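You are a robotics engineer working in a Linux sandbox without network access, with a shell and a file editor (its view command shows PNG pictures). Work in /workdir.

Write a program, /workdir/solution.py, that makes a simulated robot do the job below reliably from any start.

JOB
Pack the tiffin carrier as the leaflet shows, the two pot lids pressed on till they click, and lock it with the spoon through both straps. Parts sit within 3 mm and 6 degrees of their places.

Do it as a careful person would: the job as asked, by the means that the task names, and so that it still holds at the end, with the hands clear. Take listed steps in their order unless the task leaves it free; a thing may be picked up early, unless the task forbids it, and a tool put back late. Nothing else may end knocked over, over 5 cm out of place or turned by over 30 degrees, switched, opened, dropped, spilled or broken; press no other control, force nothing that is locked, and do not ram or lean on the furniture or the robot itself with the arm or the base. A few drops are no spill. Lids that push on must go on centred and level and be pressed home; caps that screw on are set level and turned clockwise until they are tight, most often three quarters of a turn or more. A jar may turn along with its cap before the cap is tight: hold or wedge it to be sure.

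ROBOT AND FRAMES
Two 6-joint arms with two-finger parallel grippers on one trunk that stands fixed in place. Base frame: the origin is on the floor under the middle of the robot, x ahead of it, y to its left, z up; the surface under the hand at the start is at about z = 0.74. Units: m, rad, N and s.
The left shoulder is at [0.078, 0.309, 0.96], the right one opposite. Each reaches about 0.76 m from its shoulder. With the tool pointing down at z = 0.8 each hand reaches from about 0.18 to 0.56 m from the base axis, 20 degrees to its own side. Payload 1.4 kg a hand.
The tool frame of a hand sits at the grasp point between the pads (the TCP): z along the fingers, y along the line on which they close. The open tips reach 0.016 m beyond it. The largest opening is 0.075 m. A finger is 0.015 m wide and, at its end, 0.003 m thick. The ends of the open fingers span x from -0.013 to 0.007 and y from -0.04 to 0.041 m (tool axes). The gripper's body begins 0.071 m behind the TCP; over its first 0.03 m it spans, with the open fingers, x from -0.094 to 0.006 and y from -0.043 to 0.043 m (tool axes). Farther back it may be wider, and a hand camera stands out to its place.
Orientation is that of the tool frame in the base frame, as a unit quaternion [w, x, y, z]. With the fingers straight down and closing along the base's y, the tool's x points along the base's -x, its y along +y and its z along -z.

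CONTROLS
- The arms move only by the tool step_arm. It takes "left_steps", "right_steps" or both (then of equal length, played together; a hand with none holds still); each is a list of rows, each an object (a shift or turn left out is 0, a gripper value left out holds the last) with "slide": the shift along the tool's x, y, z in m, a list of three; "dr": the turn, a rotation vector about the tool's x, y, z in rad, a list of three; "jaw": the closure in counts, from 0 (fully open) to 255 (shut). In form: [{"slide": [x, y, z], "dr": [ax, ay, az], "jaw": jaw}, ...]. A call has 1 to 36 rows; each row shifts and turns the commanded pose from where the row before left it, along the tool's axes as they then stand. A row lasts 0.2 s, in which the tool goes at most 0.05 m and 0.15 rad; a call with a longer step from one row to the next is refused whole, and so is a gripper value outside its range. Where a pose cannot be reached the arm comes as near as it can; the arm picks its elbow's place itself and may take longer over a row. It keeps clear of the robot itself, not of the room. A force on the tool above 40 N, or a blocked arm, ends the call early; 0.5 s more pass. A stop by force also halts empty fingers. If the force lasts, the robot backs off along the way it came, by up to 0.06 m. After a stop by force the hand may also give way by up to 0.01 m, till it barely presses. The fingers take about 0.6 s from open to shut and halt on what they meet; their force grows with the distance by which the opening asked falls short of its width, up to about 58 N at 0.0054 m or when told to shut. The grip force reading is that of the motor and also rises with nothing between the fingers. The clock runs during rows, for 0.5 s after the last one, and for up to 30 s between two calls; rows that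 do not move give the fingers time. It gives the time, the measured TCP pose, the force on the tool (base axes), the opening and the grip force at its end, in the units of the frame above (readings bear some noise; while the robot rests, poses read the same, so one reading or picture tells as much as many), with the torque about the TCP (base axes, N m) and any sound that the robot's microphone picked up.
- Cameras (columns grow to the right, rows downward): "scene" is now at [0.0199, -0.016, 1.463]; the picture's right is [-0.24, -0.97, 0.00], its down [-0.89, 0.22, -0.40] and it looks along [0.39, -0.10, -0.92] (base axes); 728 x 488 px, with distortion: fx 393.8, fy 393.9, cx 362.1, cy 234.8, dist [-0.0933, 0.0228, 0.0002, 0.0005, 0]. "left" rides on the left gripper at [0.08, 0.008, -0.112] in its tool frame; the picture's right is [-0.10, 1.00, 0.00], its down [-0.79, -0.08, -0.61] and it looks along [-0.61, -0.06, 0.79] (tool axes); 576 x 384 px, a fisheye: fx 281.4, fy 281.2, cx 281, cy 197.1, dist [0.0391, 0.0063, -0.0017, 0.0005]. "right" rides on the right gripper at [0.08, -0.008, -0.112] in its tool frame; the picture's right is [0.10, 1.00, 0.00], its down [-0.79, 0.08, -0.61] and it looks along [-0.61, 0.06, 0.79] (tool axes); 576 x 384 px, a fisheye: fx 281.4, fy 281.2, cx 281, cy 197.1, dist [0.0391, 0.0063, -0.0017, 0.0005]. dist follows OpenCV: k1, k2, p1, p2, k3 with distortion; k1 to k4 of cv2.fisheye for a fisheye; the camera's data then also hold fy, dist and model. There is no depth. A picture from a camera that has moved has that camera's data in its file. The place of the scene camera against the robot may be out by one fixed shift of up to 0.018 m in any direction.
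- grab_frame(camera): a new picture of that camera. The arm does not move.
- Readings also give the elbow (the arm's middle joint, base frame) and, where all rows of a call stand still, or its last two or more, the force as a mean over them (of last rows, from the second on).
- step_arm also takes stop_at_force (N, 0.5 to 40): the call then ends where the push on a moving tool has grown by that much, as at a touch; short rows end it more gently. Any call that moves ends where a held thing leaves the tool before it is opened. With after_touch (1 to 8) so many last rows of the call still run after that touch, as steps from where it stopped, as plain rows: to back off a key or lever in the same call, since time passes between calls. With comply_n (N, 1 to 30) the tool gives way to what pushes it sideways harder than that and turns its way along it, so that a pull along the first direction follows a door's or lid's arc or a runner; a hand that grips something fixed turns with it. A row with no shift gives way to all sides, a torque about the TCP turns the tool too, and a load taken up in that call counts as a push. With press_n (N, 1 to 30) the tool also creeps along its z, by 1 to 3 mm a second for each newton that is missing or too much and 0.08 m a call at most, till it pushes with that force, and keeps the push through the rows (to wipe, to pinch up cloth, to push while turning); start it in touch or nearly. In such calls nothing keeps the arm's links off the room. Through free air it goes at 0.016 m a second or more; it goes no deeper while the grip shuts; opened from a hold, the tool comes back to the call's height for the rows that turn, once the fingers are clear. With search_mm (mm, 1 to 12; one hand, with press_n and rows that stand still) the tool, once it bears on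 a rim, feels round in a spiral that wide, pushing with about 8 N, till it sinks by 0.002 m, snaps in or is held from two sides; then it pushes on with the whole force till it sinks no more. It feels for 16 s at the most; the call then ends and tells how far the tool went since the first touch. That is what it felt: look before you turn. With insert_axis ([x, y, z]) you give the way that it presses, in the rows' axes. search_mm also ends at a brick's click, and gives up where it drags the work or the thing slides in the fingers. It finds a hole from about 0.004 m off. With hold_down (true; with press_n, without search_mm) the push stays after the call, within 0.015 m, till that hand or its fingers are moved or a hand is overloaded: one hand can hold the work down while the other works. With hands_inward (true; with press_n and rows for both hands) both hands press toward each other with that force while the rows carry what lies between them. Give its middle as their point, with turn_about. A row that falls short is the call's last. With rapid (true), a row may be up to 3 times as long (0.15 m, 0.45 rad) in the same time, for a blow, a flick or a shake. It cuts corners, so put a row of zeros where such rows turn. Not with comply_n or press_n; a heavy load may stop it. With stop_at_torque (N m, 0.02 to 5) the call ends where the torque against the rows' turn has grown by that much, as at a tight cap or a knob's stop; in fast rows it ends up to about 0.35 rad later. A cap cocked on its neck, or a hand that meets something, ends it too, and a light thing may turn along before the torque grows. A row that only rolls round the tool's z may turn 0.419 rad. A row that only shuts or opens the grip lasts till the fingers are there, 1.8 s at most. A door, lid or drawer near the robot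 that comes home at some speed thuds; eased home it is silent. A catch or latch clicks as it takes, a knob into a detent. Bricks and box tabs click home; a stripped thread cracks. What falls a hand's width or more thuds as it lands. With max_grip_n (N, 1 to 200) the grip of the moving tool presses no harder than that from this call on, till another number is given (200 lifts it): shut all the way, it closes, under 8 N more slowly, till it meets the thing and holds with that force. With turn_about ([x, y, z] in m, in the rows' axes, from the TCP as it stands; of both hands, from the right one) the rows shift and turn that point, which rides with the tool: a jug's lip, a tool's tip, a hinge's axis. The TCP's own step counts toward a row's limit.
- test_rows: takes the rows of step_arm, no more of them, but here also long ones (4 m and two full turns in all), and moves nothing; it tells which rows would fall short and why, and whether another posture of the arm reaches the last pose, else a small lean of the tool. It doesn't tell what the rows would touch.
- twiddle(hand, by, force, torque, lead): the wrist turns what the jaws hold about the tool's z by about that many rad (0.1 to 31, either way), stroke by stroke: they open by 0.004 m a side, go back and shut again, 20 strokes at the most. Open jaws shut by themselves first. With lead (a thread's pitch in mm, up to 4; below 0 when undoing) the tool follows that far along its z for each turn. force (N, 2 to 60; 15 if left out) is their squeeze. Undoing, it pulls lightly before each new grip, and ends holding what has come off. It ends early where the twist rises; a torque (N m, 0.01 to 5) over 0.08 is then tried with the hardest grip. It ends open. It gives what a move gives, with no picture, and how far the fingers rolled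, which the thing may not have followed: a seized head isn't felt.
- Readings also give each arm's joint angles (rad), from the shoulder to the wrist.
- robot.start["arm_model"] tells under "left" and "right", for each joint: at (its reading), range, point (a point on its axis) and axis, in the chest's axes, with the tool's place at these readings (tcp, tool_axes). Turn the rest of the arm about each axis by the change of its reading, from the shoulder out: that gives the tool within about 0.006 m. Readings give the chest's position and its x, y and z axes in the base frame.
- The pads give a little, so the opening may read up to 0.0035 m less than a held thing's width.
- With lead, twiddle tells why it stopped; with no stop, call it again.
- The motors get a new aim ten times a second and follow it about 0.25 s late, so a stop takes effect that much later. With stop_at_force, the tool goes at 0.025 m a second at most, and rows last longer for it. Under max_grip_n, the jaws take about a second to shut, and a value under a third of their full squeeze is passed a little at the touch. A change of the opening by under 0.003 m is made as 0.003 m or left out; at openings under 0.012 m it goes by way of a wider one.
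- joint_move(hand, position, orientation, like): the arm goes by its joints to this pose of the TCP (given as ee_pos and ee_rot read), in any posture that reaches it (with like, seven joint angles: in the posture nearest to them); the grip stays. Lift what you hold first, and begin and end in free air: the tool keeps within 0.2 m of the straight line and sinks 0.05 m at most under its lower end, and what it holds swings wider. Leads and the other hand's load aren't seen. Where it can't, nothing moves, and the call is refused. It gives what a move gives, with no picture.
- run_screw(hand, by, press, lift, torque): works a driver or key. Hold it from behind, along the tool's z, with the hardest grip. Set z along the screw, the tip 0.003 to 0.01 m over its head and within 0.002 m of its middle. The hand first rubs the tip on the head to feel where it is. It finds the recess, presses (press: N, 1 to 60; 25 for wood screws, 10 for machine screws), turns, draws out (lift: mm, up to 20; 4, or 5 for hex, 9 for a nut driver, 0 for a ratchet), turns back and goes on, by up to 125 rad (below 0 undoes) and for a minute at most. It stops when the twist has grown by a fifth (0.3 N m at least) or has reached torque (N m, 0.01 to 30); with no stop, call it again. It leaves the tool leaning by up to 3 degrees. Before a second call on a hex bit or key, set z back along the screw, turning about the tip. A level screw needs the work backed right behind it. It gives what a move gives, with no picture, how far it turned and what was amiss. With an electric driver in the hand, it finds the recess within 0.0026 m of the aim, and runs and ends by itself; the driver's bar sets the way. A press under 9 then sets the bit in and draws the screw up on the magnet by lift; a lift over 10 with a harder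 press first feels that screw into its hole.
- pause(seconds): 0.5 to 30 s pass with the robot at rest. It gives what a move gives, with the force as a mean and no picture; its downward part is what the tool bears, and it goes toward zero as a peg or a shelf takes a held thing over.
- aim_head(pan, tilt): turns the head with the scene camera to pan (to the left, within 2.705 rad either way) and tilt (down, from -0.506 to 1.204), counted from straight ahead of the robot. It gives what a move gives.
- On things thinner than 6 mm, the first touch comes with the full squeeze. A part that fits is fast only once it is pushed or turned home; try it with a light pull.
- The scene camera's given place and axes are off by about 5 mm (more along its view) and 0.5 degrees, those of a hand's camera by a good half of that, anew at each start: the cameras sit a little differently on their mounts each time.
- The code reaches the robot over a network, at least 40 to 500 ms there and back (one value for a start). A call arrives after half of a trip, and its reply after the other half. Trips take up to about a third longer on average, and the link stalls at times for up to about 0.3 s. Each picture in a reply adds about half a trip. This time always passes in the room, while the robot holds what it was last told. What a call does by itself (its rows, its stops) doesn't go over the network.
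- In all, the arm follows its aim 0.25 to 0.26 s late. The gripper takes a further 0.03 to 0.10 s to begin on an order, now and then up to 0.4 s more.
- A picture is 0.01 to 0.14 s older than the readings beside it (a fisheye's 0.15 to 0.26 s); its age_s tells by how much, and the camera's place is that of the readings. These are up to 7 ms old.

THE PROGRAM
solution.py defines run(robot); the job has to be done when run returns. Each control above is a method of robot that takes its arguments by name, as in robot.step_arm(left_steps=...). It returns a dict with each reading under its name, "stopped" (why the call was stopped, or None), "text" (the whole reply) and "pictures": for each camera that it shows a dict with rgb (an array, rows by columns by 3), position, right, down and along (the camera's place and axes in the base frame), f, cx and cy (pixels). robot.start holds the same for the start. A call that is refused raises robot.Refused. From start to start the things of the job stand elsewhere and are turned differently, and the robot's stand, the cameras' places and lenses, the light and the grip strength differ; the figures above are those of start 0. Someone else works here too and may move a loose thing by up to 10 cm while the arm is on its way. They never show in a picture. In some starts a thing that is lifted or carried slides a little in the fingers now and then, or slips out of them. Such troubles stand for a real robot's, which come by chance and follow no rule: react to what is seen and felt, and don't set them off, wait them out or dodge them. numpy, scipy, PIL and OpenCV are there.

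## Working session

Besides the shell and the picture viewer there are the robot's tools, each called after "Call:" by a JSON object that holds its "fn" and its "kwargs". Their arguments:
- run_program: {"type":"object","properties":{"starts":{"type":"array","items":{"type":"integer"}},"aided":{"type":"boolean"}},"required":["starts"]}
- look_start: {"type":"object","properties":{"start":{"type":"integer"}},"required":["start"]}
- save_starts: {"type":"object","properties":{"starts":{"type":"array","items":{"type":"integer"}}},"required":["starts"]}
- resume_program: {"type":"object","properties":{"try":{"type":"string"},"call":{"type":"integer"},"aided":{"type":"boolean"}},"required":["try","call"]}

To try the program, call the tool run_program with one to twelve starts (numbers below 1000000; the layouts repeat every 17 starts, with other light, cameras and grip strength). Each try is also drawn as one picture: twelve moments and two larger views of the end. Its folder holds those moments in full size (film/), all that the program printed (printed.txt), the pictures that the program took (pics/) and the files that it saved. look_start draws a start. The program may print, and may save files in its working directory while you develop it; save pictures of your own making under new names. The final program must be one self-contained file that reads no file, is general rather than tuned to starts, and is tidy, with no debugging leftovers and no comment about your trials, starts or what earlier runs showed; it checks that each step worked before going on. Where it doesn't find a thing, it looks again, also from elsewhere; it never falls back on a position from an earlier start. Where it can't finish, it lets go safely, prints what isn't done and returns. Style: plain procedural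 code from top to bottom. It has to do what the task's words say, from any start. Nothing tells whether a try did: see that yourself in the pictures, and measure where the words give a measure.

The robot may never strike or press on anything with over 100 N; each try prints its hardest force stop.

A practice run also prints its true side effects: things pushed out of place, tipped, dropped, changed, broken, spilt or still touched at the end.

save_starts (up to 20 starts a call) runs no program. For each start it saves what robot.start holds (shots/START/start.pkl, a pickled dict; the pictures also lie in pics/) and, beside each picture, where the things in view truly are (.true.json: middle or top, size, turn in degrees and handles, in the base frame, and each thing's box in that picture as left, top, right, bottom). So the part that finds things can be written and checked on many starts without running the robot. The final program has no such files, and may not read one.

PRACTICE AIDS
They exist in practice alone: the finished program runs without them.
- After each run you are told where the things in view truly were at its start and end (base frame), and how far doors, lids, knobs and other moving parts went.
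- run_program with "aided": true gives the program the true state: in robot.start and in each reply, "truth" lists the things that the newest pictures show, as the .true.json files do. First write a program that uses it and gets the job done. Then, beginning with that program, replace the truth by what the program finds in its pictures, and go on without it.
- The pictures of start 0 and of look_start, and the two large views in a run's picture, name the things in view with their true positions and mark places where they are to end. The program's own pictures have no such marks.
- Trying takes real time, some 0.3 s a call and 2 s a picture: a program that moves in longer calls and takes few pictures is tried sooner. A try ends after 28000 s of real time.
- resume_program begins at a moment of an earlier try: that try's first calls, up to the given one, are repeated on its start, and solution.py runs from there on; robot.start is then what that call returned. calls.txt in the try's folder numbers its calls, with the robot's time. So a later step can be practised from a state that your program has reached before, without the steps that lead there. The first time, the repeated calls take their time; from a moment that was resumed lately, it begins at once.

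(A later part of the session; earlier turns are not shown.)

Call:
{"fn": "run_program", "kwargs": {"starts": [68,70,72,74,76,77,79,80,81,82,83,84]}}

```text
start 68: the program ran to its end; ended at 1279 s after 616 calls; force stops 0; side effects: none; picture: runs/027_start68/film.png
truly, at the start (base frame, m): tiffin frame middle [0.441, -0.11, 0.854], turned -86.0 degrees; rice tier middle [0.498, 0.046, 0.765], turned -90.0 degrees; inner lid middle [0.256, -0.259, 0.747], turned 100.0 degrees; curry tier middle [0.524, 0.21, 0.765], turned 106.0 degrees; inner lid middle [0.408, -0.381, 0.747], turned -78.0 degrees; chapati tier middle [0.33, 0.077, 0.765], turned -94.0 degrees; inner lid middle [0.494, -0.246, 0.747], turned -87.0 degrees; empty tier middle [0.355, 0.225, 0.765], turned 4.0 degrees; green chutney pot middle [0.399, 0.351, 0.753], turned -78.0 degrees; red pickle pot middle [0.668, 0.288, 0.753], turned -113.0 degrees; top lid middle [0.269, -0.502, 0.75], turned 85.0 degrees; carrying handle middle [0.314, -0.09, 0.764], turned -87.0 degrees; locking spoon middle [0.534, -0.476, 0.756], turned -72.0 degrees; green pot lid middle [0.22, 0.036, 0.745], turned -87.0 degrees; red pot lid middle [0.197, -0.039, 0.745], turned -87.0 degrees; tiffin leaflet middle [0.688, -0.125, 0.873], turned -92.0 degrees
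truly, at the end (base frame, m): tiffin frame middle [0.414, -0.137, 0.854], turned -143.0 degrees; rice tier middle [0.415, -0.137, 0.77], turned -143.0 degrees; curry tier middle [0.415, -0.136, 0.815], turned 37.0 degrees; chapati tier middle [0.416, -0.136, 0.86], turned -143.0 degrees; empty tier middle [0.415, -0.137, 0.905], turned -143.0 degrees; green chutney pot middle [0.399, -0.116, 0.901], turned 118.0 degrees; red pickle pot middle [0.43, -0.158, 0.901], turned -89.0 degrees; top lid middle [0.269, -0.502, 0.75], turned 85.0 degrees; carrying handle middle [0.314, -0.09, 0.764], turned -87.0 degrees; locking spoon middle [0.534, -0.476, 0.756], turned -72.0 degrees; green pot lid middle [0.22, 0.036, 0.745], turned -87.0 degrees; red pot lid middle [0.197, -0.039, 0.745], turned -87.0 degrees; sealing ring middle [0.345, 0.48, 0.745], turned -90.0 degrees; urn lid middle [0.34, 0.67, 0.759], turned -90.0 degrees
Mishap: the red lid is not where it was.
Mishap: the red lid is not where it was.
Mishap: the red lid is not where it was.
Mishap: the red lid is not where it was.
Mishap: the red lid is not where it was.
Stopped, as too much has gone wrong. Not in place: red lid, green lid, top lid, handle, spoon
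   p[616] scene empr:0.77/0 frae:0.83/0 redt:1.00/0 gret:0.82/0

start 70: the program ran to its end; ended at 2084 s after 1391 calls; force stops 0; side effects: none; picture: runs/027_start70/film.png
truly, at the start (base frame, m): tiffin frame middle [0.508, -0.058, 0.854], turned -177.0 degrees; rice tier middle [0.505, 0.119, 0.765], turned -90.0 degrees; inner lid middle [0.336, -0.205, 0.747], turned -86.0 degrees; curry tier middle [0.517, 0.282, 0.765], turned 151.0 degrees; inner lid middle [0.468, -0.347, 0.747], turned -88.0 degrees; chapati tier middle [0.298, 0.141, 0.765], turned 10.0 degrees; inner lid middle [0.509, -0.207, 0.747], turned -115.0 degrees; empty tier middle [0.32, 0.291, 0.765], turned -8.0 degrees; green chutney pot middle [0.408, 0.405, 0.753], turned -167.0 degrees; red pickle pot middle [0.747, 0.279, 0.753], turned -117.0 degrees; top lid middle [0.4, -0.553, 0.75], turned -137.0 degrees; carrying handle middle [0.377, -0.058, 0.764], turned -96.0 degrees; locking spoon middle [0.58, -0.391, 0.756], turned -91.0 degrees; green pot lid middle [0.313, 0.026, 0.745], turned -82.0 degrees; red pot lid middle [0.318, -0.319, 0.745], turned -169.0 degrees
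truly, at the end (base frame, m): tiffin frame middle [0.274, -0.001, 0.854], turned -105.0 degrees; rice tier middle [0.274, -0.001, 0.77], turned -104.0 degrees; curry tier middle [0.275, 0.0, 0.815], turned 54.0 degrees; chapati tier middle [0.273, 0.0, 0.86], turned -126.0 degrees; empty tier middle [0.272, -0.001, 0.905], turned -128.0 degrees; green chutney pot middle [0.253, 0.014, 0.901], turned -114.0 degrees; top lid middle [0.273, 0.001, 0.935], turned -51.0 degrees; carrying handle middle [0.276, 0.002, 0.97], turned -127.0 degrees; locking spoon middle [0.58, -0.391, 0.756], turned -91.0 degrees; green pot lid middle [0.253, 0.014, 0.912], turned -57.0 degrees; red pot lid middle [0.291, -0.016, 0.912], turned -22.0 degrees; sealing ring middle [0.395, 0.53, 0.745], turned -90.0 degrees
Mishap: the curry tier cannot be lined up.
Mishap: the carrier is being pushed.
Mishap: the carrier is being pushed.
Mishap: the carrier is being pushed.
Mishap: the carrier is being pushed.
Stopped, as too much has gone wrong. Not in place: spoon
   p[1391] scene hane:0.78/0 topd:0.91/0 frae:0.94/0

start 72: the program ran to its end; ended at 1693 s after 922 calls; force stops 0; side effects: none; picture: runs/027_start72/film.png
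truly, at the start (base frame, m): tiffin frame middle [0.465, -0.051, 0.854], turned -91.0 degrees; rice tier middle [0.503, 0.103, 0.765], turned -92.0 degrees; inner lid middle [0.278, -0.49, 0.747], turned 157.0 degrees; curry tier middle [0.524, 0.259, 0.765], turned -93.0 degrees; inner lid middle [0.34, -0.322, 0.747], turned -75.0 degrees; chapati tier middle [0.325, 0.099, 0.765], turned 179.0 degrees; inner lid middle [0.518, -0.242, 0.747], turned 164.0 degrees; empty tier middle [0.335, 0.289, 0.765], turned -134.0 degrees; green chutney pot middle [0.653, 0.272, 0.753], turned -132.0 degrees; red pickle pot middle [0.746, 0.332, 0.753], turned 6.0 degrees; top lid middle [0.474, -0.508, 0.75], turned 91.0 degrees; carrying handle middle [0.364, -0.074, 0.764], turned -96.0 degrees; locking spoon middle [0.595, -0.414, 0.756], turned -88.0 degrees; green pot lid middle [0.253, -0.051, 0.745], turned -59.0 degrees; red pot lid middle [0.264, -0.13, 0.745], turned 157.0 degrees; sealing ring middle [0.395, 0.53, 0.745], turned -90.0 degrees
truly, at the end (base frame, m): tiffin frame middle [0.377, -0.12, 0.854], turned -135.0 degrees; rice tier middle [0.378, -0.119, 0.77], turned -135.0 degrees; curry tier middle [0.378, -0.118, 0.815], turned -135.0 degrees; chapati tier middle [0.378, -0.118, 0.86], turned -135.0 degrees; empty tier middle [0.377, -0.118, 0.905], turned 45.0 degrees; top lid middle [0.378, -0.118, 0.935], turned 147.0 degrees; carrying handle middle [0.377, -0.119, 0.97], turned -134.0 degrees; locking spoon middle [0.369, -0.128, 0.95], turned -135.0 degrees; sealing ring middle [0.395, 0.53, 0.745], turned -90.0 degrees
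Mishap: the left hand was stopped: stopped in row 10 (left hand): the held thing left the tool; the commanded pose is now the meas
Mishap: the empty tier is not where it was.
The carrier is packed and locked.
   p[922] scene hane:0.45/0 spon:0.87/0 topd:0.92/0 frae:0.90/0

start 74: the program ran to its end; ended at 1491 s after 930 calls; force stops 0; side effects: none; picture: runs/027_start74/film.png
truly, at the start (base frame, m): tiffin frame middle [0.409, -0.002, 0.854], turned -98.0 degrees; rice tier middle [0.5, 0.15, 0.765], turned -90.0 degrees; inner lid middle [0.266, -0.244, 0.747], turned -171.0 degrees; curry tier middle [0.492, 0.312, 0.765], turned -89.0 degrees; inner lid middle [0.405, -0.284, 0.747], turned -82.0 degrees; chapati tier middle [0.342, 0.149, 0.765], turned -8.0 degrees; inner lid middle [0.464, -0.141, 0.747], turned -89.0 degrees; empty tier middle [0.334, 0.335, 0.765], turned -80.0 degrees; green chutney pot middle [0.616, 0.33, 0.753], turned -112.0 degrees; red pickle pot middle [0.618, 0.426, 0.753], turned 180.0 degrees; top lid middle [0.317, -0.489, 0.75], turned -52.0 degrees; carrying handle middle [0.261, -0.025, 0.764], turned -92.0 degrees; locking spoon middle [0.514, -0.363, 0.756], turned -79.0 degrees; green pot lid middle [0.347, -0.126, 0.745], turned -149.0 degrees; red pot lid middle [0.529, -0.039, 0.745], turned -176.0 degrees; spoon rest middle [0.513, -0.358, 0.748], turned -79.0 degrees
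truly, at the end (base frame, m): tiffin frame middle [0.357, -0.028, 0.854], turned -125.0 degrees; rice tier middle [0.358, -0.027, 0.77], turned -125.0 degrees; curry tier middle [0.358, -0.026, 0.815], turned 55.0 degrees; chapati tier middle [0.358, -0.026, 0.86], turned 55.0 degrees; empty tier middle [0.357, -0.025, 0.905], turned -125.0 degrees; top lid middle [0.357, -0.025, 0.935], turned 34.0 degrees; carrying handle middle [0.357, -0.026, 0.97], turned -125.0 degrees; locking spoon middle [0.35, -0.037, 0.95], turned -124.0 degrees; sealing ring middle [0.345, 0.58, 0.745], turned -90.0 degrees
Mishap: the right hand does not get to the red lid.
Mishap: the handle does not sit right.
The carrier is packed and locked.
   p[930] scene hane:0.71/0 spon:0.84/0 topd:0.98/0 frae:0.81/0

start 76: the program ran to its end; ended at 1647 s after 1272 calls; force stops 0; side effects: none; picture: runs/027_start76/film.png
truly, at the start (base frame, m): tiffin frame middle [0.426, -0.1, 0.854], turned 99.0 degrees; rice tier middle [0.5, 0.05, 0.765], turned -90.0 degrees; inner lid middle [0.363, -0.271, 0.747], turned -86.0 degrees; curry tier middle [0.569, 0.199, 0.765], turned 8.0 degrees; inner lid middle [0.353, -0.46, 0.747], turned 107.0 degrees; chapati tier middle [0.281, 0.134, 0.765], turned 175.0 degrees; inner lid middle [0.496, -0.281, 0.747], turned -83.0 degrees; empty tier middle [0.314, 0.303, 0.765], turned -30.0 degrees; green chutney pot middle [0.609, 0.324, 0.753], turned -167.0 degrees; red pickle pot middle [0.411, 0.17, 0.753], turned -101.0 degrees; top lid middle [0.392, -0.621, 0.75], turned -32.0 degrees; carrying handle middle [0.31, -0.113, 0.764], turned -103.0 degrees; locking spoon middle [0.529, -0.466, 0.756], turned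 -102.0 degrees; green pot lid middle [0.232, -0.114, 0.745], turned -110.0 degrees; red pot lid middle [0.249, -0.316, 0.745], turned -79.0 degrees; sealing ring middle [0.345, 0.48, 0.745], turned -90.0 degrees
truly, at the end (base frame, m): tiffin frame middle [0.4, -0.142, 0.854], turned 33.0 degrees; rice tier middle [0.401, -0.142, 0.77], turned -147.0 degrees; curry tier middle [0.401, -0.142, 0.815], turned -147.0 degrees; chapati tier middle [0.402, -0.143, 0.86], turned -147.0 degrees; empty tier middle [0.401, -0.142, 0.905], turned -147.0 degrees; top lid middle [0.401, -0.143, 0.935], turned 23.0 degrees; carrying handle middle [0.4, -0.142, 0.97], turned -147.0 degrees; locking spoon middle [0.389, -0.15, 0.95], turned -147.0 degrees; sealing ring middle [0.345, 0.48, 0.745], turned -90.0 degrees; urn lid middle [0.34, 0.67, 0.759], turned -90.0 degrees
Mishap: the spoon does not go in.
The carrier is packed and locked.
   p[1272] scene hane!:0.34/0 spon:0.85/0 topd:0.77/0 frae:0.87/0

start 77: the program ran to its end; ended at 1648 s after 633 calls; force stops 0; side effects: none; picture: runs/027_start77/film.png
truly, at the start (base frame, m): tiffin frame middle [0.419, -0.148, 0.854], turned -90.0 degrees; rice tier middle [0.491, 0.003, 0.765], turned -89.0 degrees; inner lid middle [0.294, -0.295, 0.747], turned 101.0 degrees; curry tier middle [0.481, 0.19, 0.765], turned -105.0 degrees; inner lid middle [0.279, -0.45, 0.747], turned -106.0 degrees; chapati tier middle [0.346, 0.023, 0.765], turned -89.0 degrees; inner lid middle [0.49, -0.317, 0.747], turned -121.0 degrees; empty tier middle [0.337, 0.21, 0.765], turned -89.0 degrees; green chutney pot middle [0.224, 0.107, 0.753], turned 20.0 degrees; red pickle pot middle [0.649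, 0.165, 0.753], turned 96.0 degrees; top lid middle [0.391, -0.619, 0.75], turned 52.0 degrees; carrying handle middle [0.298, -0.141, 0.764], turned -84.0 degrees; locking spoon middle [0.535, -0.496, 0.756], turned -73.0 degrees; green pot lid middle [0.244, -0.012, 0.745], turned -103.0 degrees; red pot lid middle [0.197, -0.145, 0.745], turned -68.0 degrees; spoon rest middle [0.534, -0.492, 0.748], turned -73.0 degrees
truly, at the end (base frame, m): tiffin frame middle [0.405, -0.204, 0.854], turned -151.0 degrees; rice tier middle [0.404, -0.203, 0.77], turned -152.0 degrees; curry tier middle [0.405, -0.202, 0.815], turned -152.0 degrees; chapati tier middle [0.406, -0.202, 0.86], turned -152.0 degrees; empty tier middle [0.406, -0.203, 0.905], turned -152.0 degrees; green chutney pot middle [0.394, -0.18, 0.901], turned -42.0 degrees; red pickle pot middle [0.419, -0.226, 0.901], turned 113.0 degrees; top lid middle [0.391, -0.619, 0.75], turned 52.0 degrees; carrying handle middle [0.298, -0.141, 0.764], turned -84.0 degrees; locking spoon middle [0.535, -0.496, 0.756], turned -73.0 degrees; green pot lid middle [0.244, -0.012, 0.745], turned -103.0 degrees; red pot lid middle [0.197, -0.145, 0.745], turned -68.0 degrees; urn lid middle [0.34, 0.62, 0.759], turned -90.0 degrees; sealing ring middle [0.345, 0.43, 0.745], turned -90.0 degrees
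Mishap: the red lid is not where it was.
Mishap: the red lid is not where it was.
Mishap: the red lid is not where it was.
Mishap: the red lid is not where it was.
Mishap: the red lid is not where it was.
Stopped, as too much has gone wrong. Not in place: red lid, green lid, top lid, handle, spoon
   p[633] scene empr:0.98/0 frae:0.88/0 redt:0.85/0 gret:0.86/0

start 79: the program ran to its end; ended at 213 s after 73 calls; force stops 0; side effects: none; picture: runs/027_start79/film.png
truly, at the start (base frame, m): tiffin frame middle [0.423, -0.101, 0.854], turned 176.0 degrees; rice tier middle [0.505, 0.064, 0.765], turned -91.0 degrees; inner lid middle [0.344, -0.262, 0.747], turned -98.0 degrees; curry tier middle [0.459, 0.229, 0.765], turned -95.0 degrees; inner lid middle [0.428, -0.415, 0.747], turned -61.0 degrees; chapati tier middle [0.306, 0.07, 0.765], turned -108.0 degrees; inner lid middle [0.528, -0.25, 0.747], turned -100.0 degrees; empty tier middle [0.286, 0.27, 0.765], turned 59.0 degrees; green chutney pot middle [0.601, 0.186, 0.753], turned 55.0 degrees; red pickle pot middle [0.506, 0.391, 0.753], turned 64.0 degrees; top lid middle [0.418, -0.6, 0.75], turned 43.0 degrees; carrying handle middle [0.322, -0.107, 0.764], turned -89.0 degrees; locking spoon middle [0.558, -0.462, 0.756], turned -91.0 degrees; green pot lid middle [0.22, -0.071, 0.745], turned -92.0 degrees; red pot lid middle [0.218, -0.15, 0.745], turned -84.0 degrees; tiffin leaflet middle [0.712, -0.202, 0.873], turned -89.0 degrees
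truly, at the end (base frame, m): tiffin frame middle [0.418, -0.11, 0.854], turned 176.0 degrees; rice tier middle [0.505, 0.064, 0.765], turned -91.0 degrees; inner lid middle [0.344, -0.262, 0.747], turned -98.0 degrees; curry tier middle [0.459, 0.229, 0.765], turned -95.0 degrees; inner lid middle [0.428, -0.415, 0.747], turned -61.0 degrees; chapati tier middle [0.306, 0.07, 0.765], turned -108.0 degrees; inner lid middle [0.528, -0.25, 0.747], turned -100.0 degrees; empty tier middle [0.286, 0.27, 0.765], turned 59.0 degrees; green chutney pot middle [0.601, 0.186, 0.753], turned 55.0 degrees; red pickle pot middle [0.506, 0.391, 0.753], turned 64.0 degrees; top lid middle [0.418, -0.6, 0.75], turned 43.0 degrees; carrying handle middle [0.322, -0.107, 0.764], turned -89.0 degrees; locking spoon middle [0.558, -0.462, 0.756], turned -91.0 degrees; green pot lid middle [0.22, -0.071, 0.745], turned -92.0 degrees; red pot lid middle [0.218, -0.15, 0.745], turned -84.0 degrees; sealing ring middle [0.345, 0.48, 0.745], turned -90.0 degrees
Mishap: no free way for the right hand.
Mishap: no free way for the right hand.
Mishap: no free way for the right hand.
Mishap: no free way for the right hand.
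Mishap: no free way for the right hand.
Stopped, as too much has gone wrong. Not in place: rice tier, inner lid 1, curry tier, inner lid 2, 
   p[73] scene frae:0.93/1

start 80: the program ran to its end; ended at 1140 s after 552 calls; force stops 0; side effects: none; picture: runs/027_start80/film.png
truly, at the start (base frame, m): tiffin frame middle [0.424, -0.16, 0.854], turned -97.0 degrees; rice tier middle [0.494, -0.006, 0.765], turned -94.0 degrees; inner lid middle [0.248, -0.329, 0.747], turned -173.0 degrees; curry tier middle [0.567, 0.172, 0.765], turned -116.0 degrees; inner lid middle [0.412, -0.447, 0.747], turned -84.0 degrees; chapati tier middle [0.307, 0.014, 0.765], turned -93.0 degrees; inner lid middle [0.5, -0.315, 0.747], turned -96.0 degrees; empty tier middle [0.312, 0.181, 0.765], turned -96.0 degrees; green chutney pot middle [0.197, 0.211, 0.753], turned 7.0 degrees; red pickle pot middle [0.473, 0.321, 0.753], turned -23.0 degrees; top lid middle [0.328, -0.618, 0.75], turned 29.0 degrees; carrying handle middle [0.284, -0.147, 0.764], turned -99.0 degrees; locking spoon middle [0.526, -0.502, 0.756], turned -107.0 degrees; green pot lid middle [0.231, -0.442, 0.745], turned 72.0 degrees; red pot lid middle [0.541, -0.199, 0.745], turned 178.0 degrees; tiffin leaflet middle [0.7, -0.223, 0.873], turned -95.0 degrees
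truly, at the end (base frame, m): tiffin frame middle [0.385, -0.161, 0.854], turned -145.0 degrees; rice tier middle [0.386, -0.161, 0.77], turned -144.0 degrees; curry tier middle [0.387, -0.16, 0.815], turned -145.0 degrees; chapati tier middle [0.386, -0.16, 0.86], turned -145.0 degrees; empty tier middle [0.386, -0.16, 0.905], turned -145.0 degrees; green chutney pot middle [0.197, 0.211, 0.753], turned 7.0 degrees; red pickle pot middle [0.401, -0.181, 0.901], turned -11.0 degrees; top lid middle [0.328, -0.618, 0.75], turned 29.0 degrees; carrying handle middle [0.284, -0.147, 0.764], turned -99.0 degrees; locking spoon middle [0.526, -0.502, 0.756], turned -107.0 degrees; green pot lid middle [0.231, -0.442, 0.745], turned 72.0 degrees; red pot lid middle [0.541, -0.199, 0.745], turned 178.0 degrees; urn lid middle [0.34, 0.62, 0.759], turned -90.0 degrees; sealing ring middle [0.345, 0.43, 0.745], turned -90.0 degrees
Mishap: the right hand was stopped: stopped in row 7 (right hand): the held thing left the tool; the commanded pose is now the mea
Mishap: the inner lid 1 is not where it was.
Mishap: the right hand was stopped: stopped in row 4 (right hand): the held thing left the tool; the commanded pose is now the mea
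Mishap: the green pot is not where it was.
Mishap: the green pot is not where it was.
Stopped, as too much has gone wrong. Not in place: green pot, red lid, green lid, top lid, handle, s
   p[552] scene empr:0.87/0 frae:0.85/0 redt:0.91/0

start 81: the program ran to its end; ended at 1231 s after 656 calls; force stops 0; side effects: none; picture: runs/027_start81/film.png
truly, at the start (base frame, m): tiffin frame middle [0.455, -0.102, 0.854], turned -94.0 degrees; rice tier middle [0.538, 0.094, 0.765], turned -109.0 degrees; inner lid middle [0.383, -0.251, 0.747], turned 103.0 degrees; curry tier middle [0.72, 0.169, 0.765], turned -126.0 degrees; inner lid middle [0.475, -0.391, 0.747], turned -80.0 degrees; chapati tier middle [0.39, 0.075, 0.765], turned -90.0 degrees; inner lid middle [0.518, -0.256, 0.747], turned -84.0 degrees; empty tier middle [0.303, 0.238, 0.765], turned -99.0 degrees; green chutney pot middle [0.427, 0.311, 0.753], turned -101.0 degrees; red pickle pot middle [0.637, 0.324, 0.753], turned 158.0 degrees; top lid middle [0.371, -0.55, 0.75], turned 109.0 degrees; carrying handle middle [0.337, -0.093, 0.764], turned -94.0 degrees; locking spoon middle [0.597, -0.457, 0.756], turned -94.0 degrees; green pot lid middle [0.283, 0.051, 0.745], turned -82.0 degrees; red pot lid middle [0.268, -0.213, 0.745], turned -59.0 degrees; sealing ring middle [0.395, 0.48, 0.745], turned -90.0 degrees
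truly, at the end (base frame, m): tiffin frame middle [0.364, -0.114, 0.854], turned -137.0 degrees; rice tier middle [0.365, -0.113, 0.77], turned 44.0 degrees; curry tier middle [0.365, -0.113, 0.815], turned 44.0 degrees; chapati tier middle [0.365, -0.113, 0.86], turned -136.0 degrees; empty tier middle [0.366, -0.114, 0.905], turned -137.0 degrees; green chutney pot middle [0.349, -0.096, 0.901], turned 166.0 degrees; top lid middle [0.367, -0.114, 0.935], turned 169.0 degrees; carrying handle middle [0.364, -0.114, 0.97], turned -137.0 degrees; locking spoon middle [0.597, -0.457, 0.756], turned -94.0 degrees; green pot lid middle [0.349, -0.096, 0.912], turned 163.0 degrees; red pot lid middle [0.384, -0.133, 0.912], turned 122.0 degrees
Mishap: no hand can take the spoon to its place.
Mishap: no hand can take the spoon to its place.
Mishap: no hand can take the spoon to its place.
Mishap: no hand can take the spoon to its place.
Mishap: no hand can take the spoon to its place.
Stopped, as too much has gone wrong. Not in place: spoon
   p[656] scene hane:0.79/0 topd:0.81/0 frae:0.88/0

start 82: the program ran to its end; ended at 1524 s after 641 calls; force stops 0; side effects: none; picture: runs/027_start82/film.png
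truly, at the start (base frame, m): tiffin frame middle [0.397, -0.02, 0.854], turned -92.0 degrees; rice tier middle [0.507, 0.173, 0.765], turned -62.0 degrees; inner lid middle [0.405, -0.163, 0.747], turned -90.0 degrees; curry tier middle [0.467, 0.351, 0.765], turned -92.0 degrees; inner lid middle [0.381, -0.301, 0.747], turned -103.0 degrees; chapati tier middle [0.324, 0.171, 0.765], turned -110.0 degrees; inner lid middle [0.546, 0.015, 0.747], turned -172.0 degrees; empty tier middle [0.263, 0.346, 0.765], turned 1.0 degrees; green chutney pot middle [0.626, 0.331, 0.753], turned -123.0 degrees; red pickle pot middle [0.651, 0.516, 0.753], turned 61.0 degrees; top lid middle [0.412, -0.442, 0.75], turned 1.0 degrees; carrying handle middle [0.295, 0.0, 0.764], turned -90.0 degrees; locking spoon middle [0.556, -0.321, 0.756], turned -83.0 degrees; green pot lid middle [0.237, 0.014, 0.745], turned -95.0 degrees; red pot lid middle [0.19, -0.063, 0.745], turned 2.0 degrees; gauge tube middle [0.49, 0.57, 0.822], turned -90.0 degrees
truly, at the end (base frame, m): tiffin frame middle [0.373, -0.125, 0.854], turned -139.0 degrees; rice tier middle [0.374, -0.126, 0.77], turned -140.0 degrees; curry tier middle [0.375, -0.125, 0.815], turned -140.0 degrees; chapati tier middle [0.375, -0.124, 0.86], turned -140.0 degrees; empty tier middle [0.374, -0.125, 0.905], turned 40.0 degrees; green chutney pot middle [0.357, -0.104, 0.901], turned 156.0 degrees; red pickle pot middle [0.391, -0.144, 0.901], turned 137.0 degrees; top lid middle [0.412, -0.442, 0.75], turned 1.0 degrees; carrying handle middle [0.295, 0.0, 0.764], turned -90.0 degrees; locking spoon middle [0.556, -0.321, 0.756], turned -83.0 degrees; green pot lid middle [0.237, 0.014, 0.745], turned -95.0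 degrees; red pot lid middle [0.19, -0.063, 0.745], turned 2.0 degrees; sealing ring middle [0.345, 0.58, 0.745], turned -90.0 degrees
Mishap: the curry tier is not where it was.
Mishap: no free way for the left hand.
Mishap: the red lid is not where it was.
Mishap: the red lid is not where it was.
Mishap: no free way for the right hand.
Stopped, as too much has gone wrong. Not in place: red lid, green lid, top lid, handle, spoon
   p[641] scene empr:0.96/0 frae:0.90/0 redt:0.97/0 gret:0.82/0

start 83: the program ran to its end; ended at 2124 s after 1463 calls; force stops 0; side effects: none; picture: runs/027_start83/film.png
truly, at the start (base frame, m): tiffin frame middle [0.41, -0.107, 0.854], turned -89.0 degrees; rice tier middle [0.499, 0.051, 0.765], turned -82.0 degrees; inner lid middle [0.342, -0.262, 0.747], turned -84.0 degrees; curry tier middle [0.547, 0.224, 0.765], turned 147.0 degrees; inner lid middle [0.448, -0.412, 0.747], turned -99.0 degrees; chapati tier middle [0.325, 0.088, 0.765], turned -88.0 degrees; inner lid middle [0.525, -0.255, 0.747], turned -75.0 degrees; empty tier middle [0.298, 0.243, 0.765], turned -86.0 degrees; green chutney pot middle [0.405, 0.313, 0.753], turned -127.0 degrees; red pickle pot middle [0.478, 0.368, 0.753], turned 135.0 degrees; top lid middle [0.466, -0.548, 0.75], turned -97.0 degrees; carrying handle middle [0.268, -0.071, 0.764], turned -94.0 degrees; locking spoon middle [0.624, -0.439, 0.756], turned -126.0 degrees; green pot lid middle [0.241, -0.38, 0.745], turned 113.0 degrees; red pot lid middle [0.211, -0.206, 0.745], turned 174.0 degrees
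truly, at the end (base frame, m): tiffin frame middle [0.362, -0.126, 0.854], turned -146.0 degrees; rice tier middle [0.363, -0.126, 0.77], turned -146.0 degrees; curry tier middle [0.364, -0.126, 0.815], turned 34.0 degrees; chapati tier middle [0.363, -0.125, 0.86], turned -146.0 degrees; empty tier middle [0.362, -0.124, 0.905], turned -146.0 degrees; green chutney pot middle [0.347, -0.102, 0.901], turned 73.0 degrees; red pickle pot middle [0.376, -0.144, 0.901], turned -138.0 degrees; top lid middle [0.466, -0.548, 0.75], turned -97.0 degrees; carrying handle middle [0.268, -0.071, 0.764], turned -94.0 degrees; locking spoon middle [0.624, -0.439, 0.756], turned -126.0 degrees; green pot lid middle [0.344, 0.031, 0.745], turned -180.0 degrees; red pot lid middle [0.376, -0.144, 0.912], turned -13.0 degrees; sealing ring middle [0.345, 0.48, 0.745], turned -90.0 degrees
Mishap: the left hand was stopped: stopped in row 4 (left hand): the held thing left the tool; the commanded pose is now the measu
Mishap: the left hand was stopped: stopped in row 8 (left hand): the held thing left the tool; the commanded pose is now the measu
Mishap: the left hand was stopped: stopped in row 11 (left hand): the held thing left the tool; the commanded pose is now the meas
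Mishap: the green pot cannot be lined up.
Mishap: the carrier is being pushed.
Stopped, as too much has gone wrong. Not in place: green lid, top lid, handle, spoon
   p[1463] scene empr:0.99/0 frae:0.87/0 redd:1.00/0 gret:0.70/0

start 84: the program ran to its end; ended at 1162 s after 734 calls; force stops 0; side effects: none; picture: runs/027_start84/film.png
truly, at the start (base frame, m): tiffin frame middle [0.466, -0.149, 0.854], turned -91.0 degrees; rice tier middle [0.515, 0.012, 0.765], turned -88.0 degrees; inner lid middle [0.334, -0.307, 0.747], turned -106.0 degrees; curry tier middle [0.549, 0.163, 0.765], turned 90.0 degrees; inner lid middle [0.412, -0.454, 0.747], turned -88.0 degrees; chapati tier middle [0.308, 0.023, 0.765], turned 155.0 degrees; inner lid middle [0.53, -0.289, 0.747], turned -97.0 degrees; empty tier middle [0.317, 0.216, 0.765], turned -95.0 degrees; green chutney pot middle [0.658, 0.303, 0.753], turned -91.0 degrees; red pickle pot middle [0.597, 0.316, 0.753], turned 176.0 degrees; top lid middle [0.397, -0.667, 0.75], turned 119.0 degrees; carrying handle middle [0.335, -0.146, 0.764], turned -100.0 degrees; locking spoon middle [0.569, -0.463, 0.756], turned -98.0 degrees; green pot lid middle [0.262, -0.111, 0.745], turned -69.0 degrees; red pot lid middle [0.594, -0.153, 0.745], turned -177.0 degrees; spoon rest middle [0.569, -0.459, 0.748], turned -98.0 degrees
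truly, at the end (base frame, m): tiffin frame middle [0.424, -0.204, 0.854], turned -154.0 degrees; rice tier middle [0.425, -0.203, 0.77], turned -153.0 degrees; curry tier middle [0.425, -0.203, 0.815], turned 27.0 degrees; chapati tier middle [0.425, -0.203, 0.86], turned -153.0 degrees; empty tier middle [0.423, -0.203, 0.905], turned -153.0 degrees; top lid middle [0.424, -0.203, 0.935], turned 178.0 degrees; carrying handle middle [0.424, -0.203, 0.97], turned -153.0 degrees; locking spoon middle [0.413, -0.209, 0.95], turned -154.0 degrees
Mishap: the right hand was stopped: stopped in row 4 (right hand): the held thing left the tool; the commanded pose is now the mea
The carrier is packed and locked.
   p[734] scene hane!:0.29/1 topd:0.74/0 spon:0.51/7 frae:0.83/0
```

```bash
cd /workdir/tools; export OMP_NUM_THREADS=1; for s in 68 70 72 74 76 77 79 80 81 82 83 84; do echo "== $s $(grep '   m\[' ../runs/027_start$s/trace.txt | tail -1 | cut -c1-36)"; awk '{ if (match($0,/\[[0-9]+\]/)) n=substr($0,RSTART+1,RLENGTH-2)+0; if ($0 ~ /^=====/) e=$2" "$3" "$4; if ($0 ~ /^Mishap/) printf "%s[%s] %s; ", n, e, substr($0,9,38) } END {print ""}' ../runs/027_start$s/trace.txt | sed 's/the //g; s/ hand was stopped: stopp[a-z ]*/ STOP/g; s/is not where it was./NOT THERE/g' | cut -c1-700; done
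```

```text
== 68    m[615] t=1278 w1824 c161 r rows 3
493[red lid right] red lid NOT THERE; 502[red lid right] red lid NOT THERE; 512[red lid right] red lid NOT THERE; 522[red lid right] red lid NOT THERE; 532[red lid right] red lid NOT THERE; 542[red lid right] red lid NOT THERE; 552[red lid right] red lid NOT THERE; 562[red lid right] red lid NOT THERE; 572[red lid right] red lid NOT THERE; 582[red lid right] red lid NOT THERE; 592[red lid right] red lid NOT THERE; 602[red lid right] red lid NOT THERE; 612[red lid right] red lid NOT THERE; 
== 70    m[1386] t=2070 w3266 c214 r rows 
284[curry tier right] curry tier cannot be lined up.; 336[curry tier right] carrier is being pushed.; 651[empty tier right] carrier is being pushed.; 723[empty tier right] carrier is being pushed.; 813[empty tier right] carrier is being pushed.; 1148[red lid right] red lid does not go in.; 1259[top lid right] right STOP; 1361[handle right 0.6] handle does not sit right.; 1384[handle right 0.4] no hand can take spoon to its plac; 1387[handle right 0.4] no hand can take spoon to its plac; 1388[handle right 0.4] no hand can take spoon to its plac; 1389[handle right 0.4] no hand can take spoon to its plac; 1390[handle right 0.4] no hand can take spoon to its plac; 
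== 72    m[921] t=1693 w2621 c163 r rows 2
84[rice tier left] left STOP; 379[empty tier left] empty tier NOT THERE; 
== 74    m[929] t=1491 w2560 c193 r rows 3
553[red lid right] right hand does not get to red; 788[handle right 0.6] handle does not sit right.; 
== 76    m[1271] t=1646 w3058 c193 r rows 
895[spoon right 4.4] spoon does not go in.; 
== 77    m[632] t=1648 w3073 c1002 r rows 
525[red lid right] red lid NOT THERE; 534[red lid right] red lid NOT THERE; 542[red lid right] red lid NOT THERE; 550[red lid right] red lid NOT THERE; 559[red lid right] red lid NOT THERE; 567[red lid right] red lid NOT THERE; 575[red lid right] red lid NOT THERE; 583[red lid right] red lid NOT THERE; 592[red lid right] red lid NOT THERE; 601[red lid right] red lid NOT THERE; 610[red lid right] red lid NOT THERE; 620[red lid right] red lid NOT THERE; 630[red lid right] red lid NOT THERE; 
== 79    m[72] t=213 w492 c88 r rows 29 mi
39[frame right 1.6] no free way for right hand.; 41[frame right 1.6] no free way for right hand.; 43[frame right 1.6] no free way for right hand.; 45[frame right 1.6] no free way for right hand.; 47[frame right 1.6] no free way for right hand.; 49[frame right 1.6] no free way for right hand.; 51[frame right 1.6] no free way for right hand.; 53[frame right 1.6] no free way for right hand.; 55[frame right 1.6] no free way for right hand.; 57[frame right 1.6] no free way for right hand.; 59[frame right 1.6] no free way for right hand.; 61[frame right 1.6] no free way for right hand.; 63[frame right 1.6] no free way for right hand.; 
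== 80    m[551] t=1140 w1832 c254 l rows 2
103[inner lid 1] right STOP; 114[inner lid 1] inner lid 1 NOT THERE; 344[empty tier right] right STOP; 459[green pot left] green pot NOT THERE; 469[green pot left] green pot NOT THERE; 479[green pot left] green pot NOT THERE; 489[green pot left] green pot NOT THERE; 499[green pot left] green pot NOT THERE; 509[green pot left] green pot NOT THERE; 519[green pot left] green pot NOT THERE; 529[green pot left] green pot NOT THERE; 539[green pot left] green pot NOT THERE; 549[green pot left] green pot NOT THERE; 
== 81    m[643] t=1184 w1773 c139 r rows 3
641[handle right 0.2] no hand can take spoon to its plac; 644[handle right 0.2] no hand can take spoon to its plac; 645[handle right 0.2] no hand can take spoon to its plac; 646[handle right 0.2] no hand can take spoon to its plac; 647[handle right 0.2] no hand can take spoon to its plac; 648[handle right 0.2] no hand can take spoon to its plac; 649[handle right 0.2] no hand can take spoon to its plac; 650[handle right 0.2] no hand can take spoon to its plac; 651[handle right 0.2] no hand can take spoon to its plac; 652[handle right 0.2] no hand can take spoon to its plac; 653[handle right 0.2] no hand can take spoon to its plac; 654[handle right 0.2] no hand can take spoon to its plac; 655[
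== 82    m[640] t=1524 w2136 c279 r rows 3
202[curry tier right] curry tier NOT THERE; 331[inner lid 3] no free way for left hand.; 580[red lid right] red lid NOT THERE; 588[red lid right] red lid NOT THERE; 591[red lid right] no free way for right hand.; 596[red lid right] red lid NOT THERE; 603[red lid right] red lid NOT THERE; 607[red lid right] right hand was stopped: out of rea; 612[red lid right] right hand was stopped: out of rea; 617[red lid right] right hand was stopped: out of rea; 626[red lid right] red lid NOT THERE; 629[red lid right] right hand was stopped: out of rea; 638[red lid right] red lid NOT THERE; 
== 83    m[1462] t=2124 w3276 c227 r rows 
307[empty tier left] left STOP; 322[empty tier left] left STOP; 490[green pot left] left STOP; 605[green pot right] green pot cannot be lined up.; 720[green pot right] carrier is being pushed.; 732[green pot right] green pot cannot be lined up.; 870[red lid right] red lid cannot be lined up.; 882[red lid right] red lid cannot be lined up.; 1019[red lid right] red lid cannot be lined up.; 1130[red lid right] red lid cannot be lined up.; 1359[green lid right] green lid cannot be lined up.; 1418[green lid right] right hand does not get to gre; 1459[green lid right] right hand does not get to gre; 
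== 84    m[733] t=1162 w1879 c144 r rows 3
133[inner lid 1] right STOP; 
```

```bash
cd /workdir; ls; wc -l src/*.py; ls runs | tail -30; df -h /workdir | tail -1
```

```text
__pycache__
build.sh
core.py
devrun.py
lib0.py
pics
plan6.py
rec.py
resume.json
runs
shots
solution.py
src
start0
tools
view
   185 src/p1_math.py
   247 src/p2_models.py
   495 src/p3_filter.py
   257 src/p4_plan.py
   198 src/p5_move.py
   247 src/p6_find.py
   530 src/p7_work.py
  2159 total
015_start23
015_start32
016_start23
017_start32
018_start32
019_start32
020_start32
021_start32
022_start32
023_start52
023_start54
023_start56
023_start58
023_start61
023_start64
024_start52
025_start13
026_start61
027_start68
027_start70
027_start72
027_start74
027_start76
027_start77
027_start79
027_start80
027_start81
027_start82
027_start83
027_start84
/dev/vda        252G   13G   69G  16% /
```

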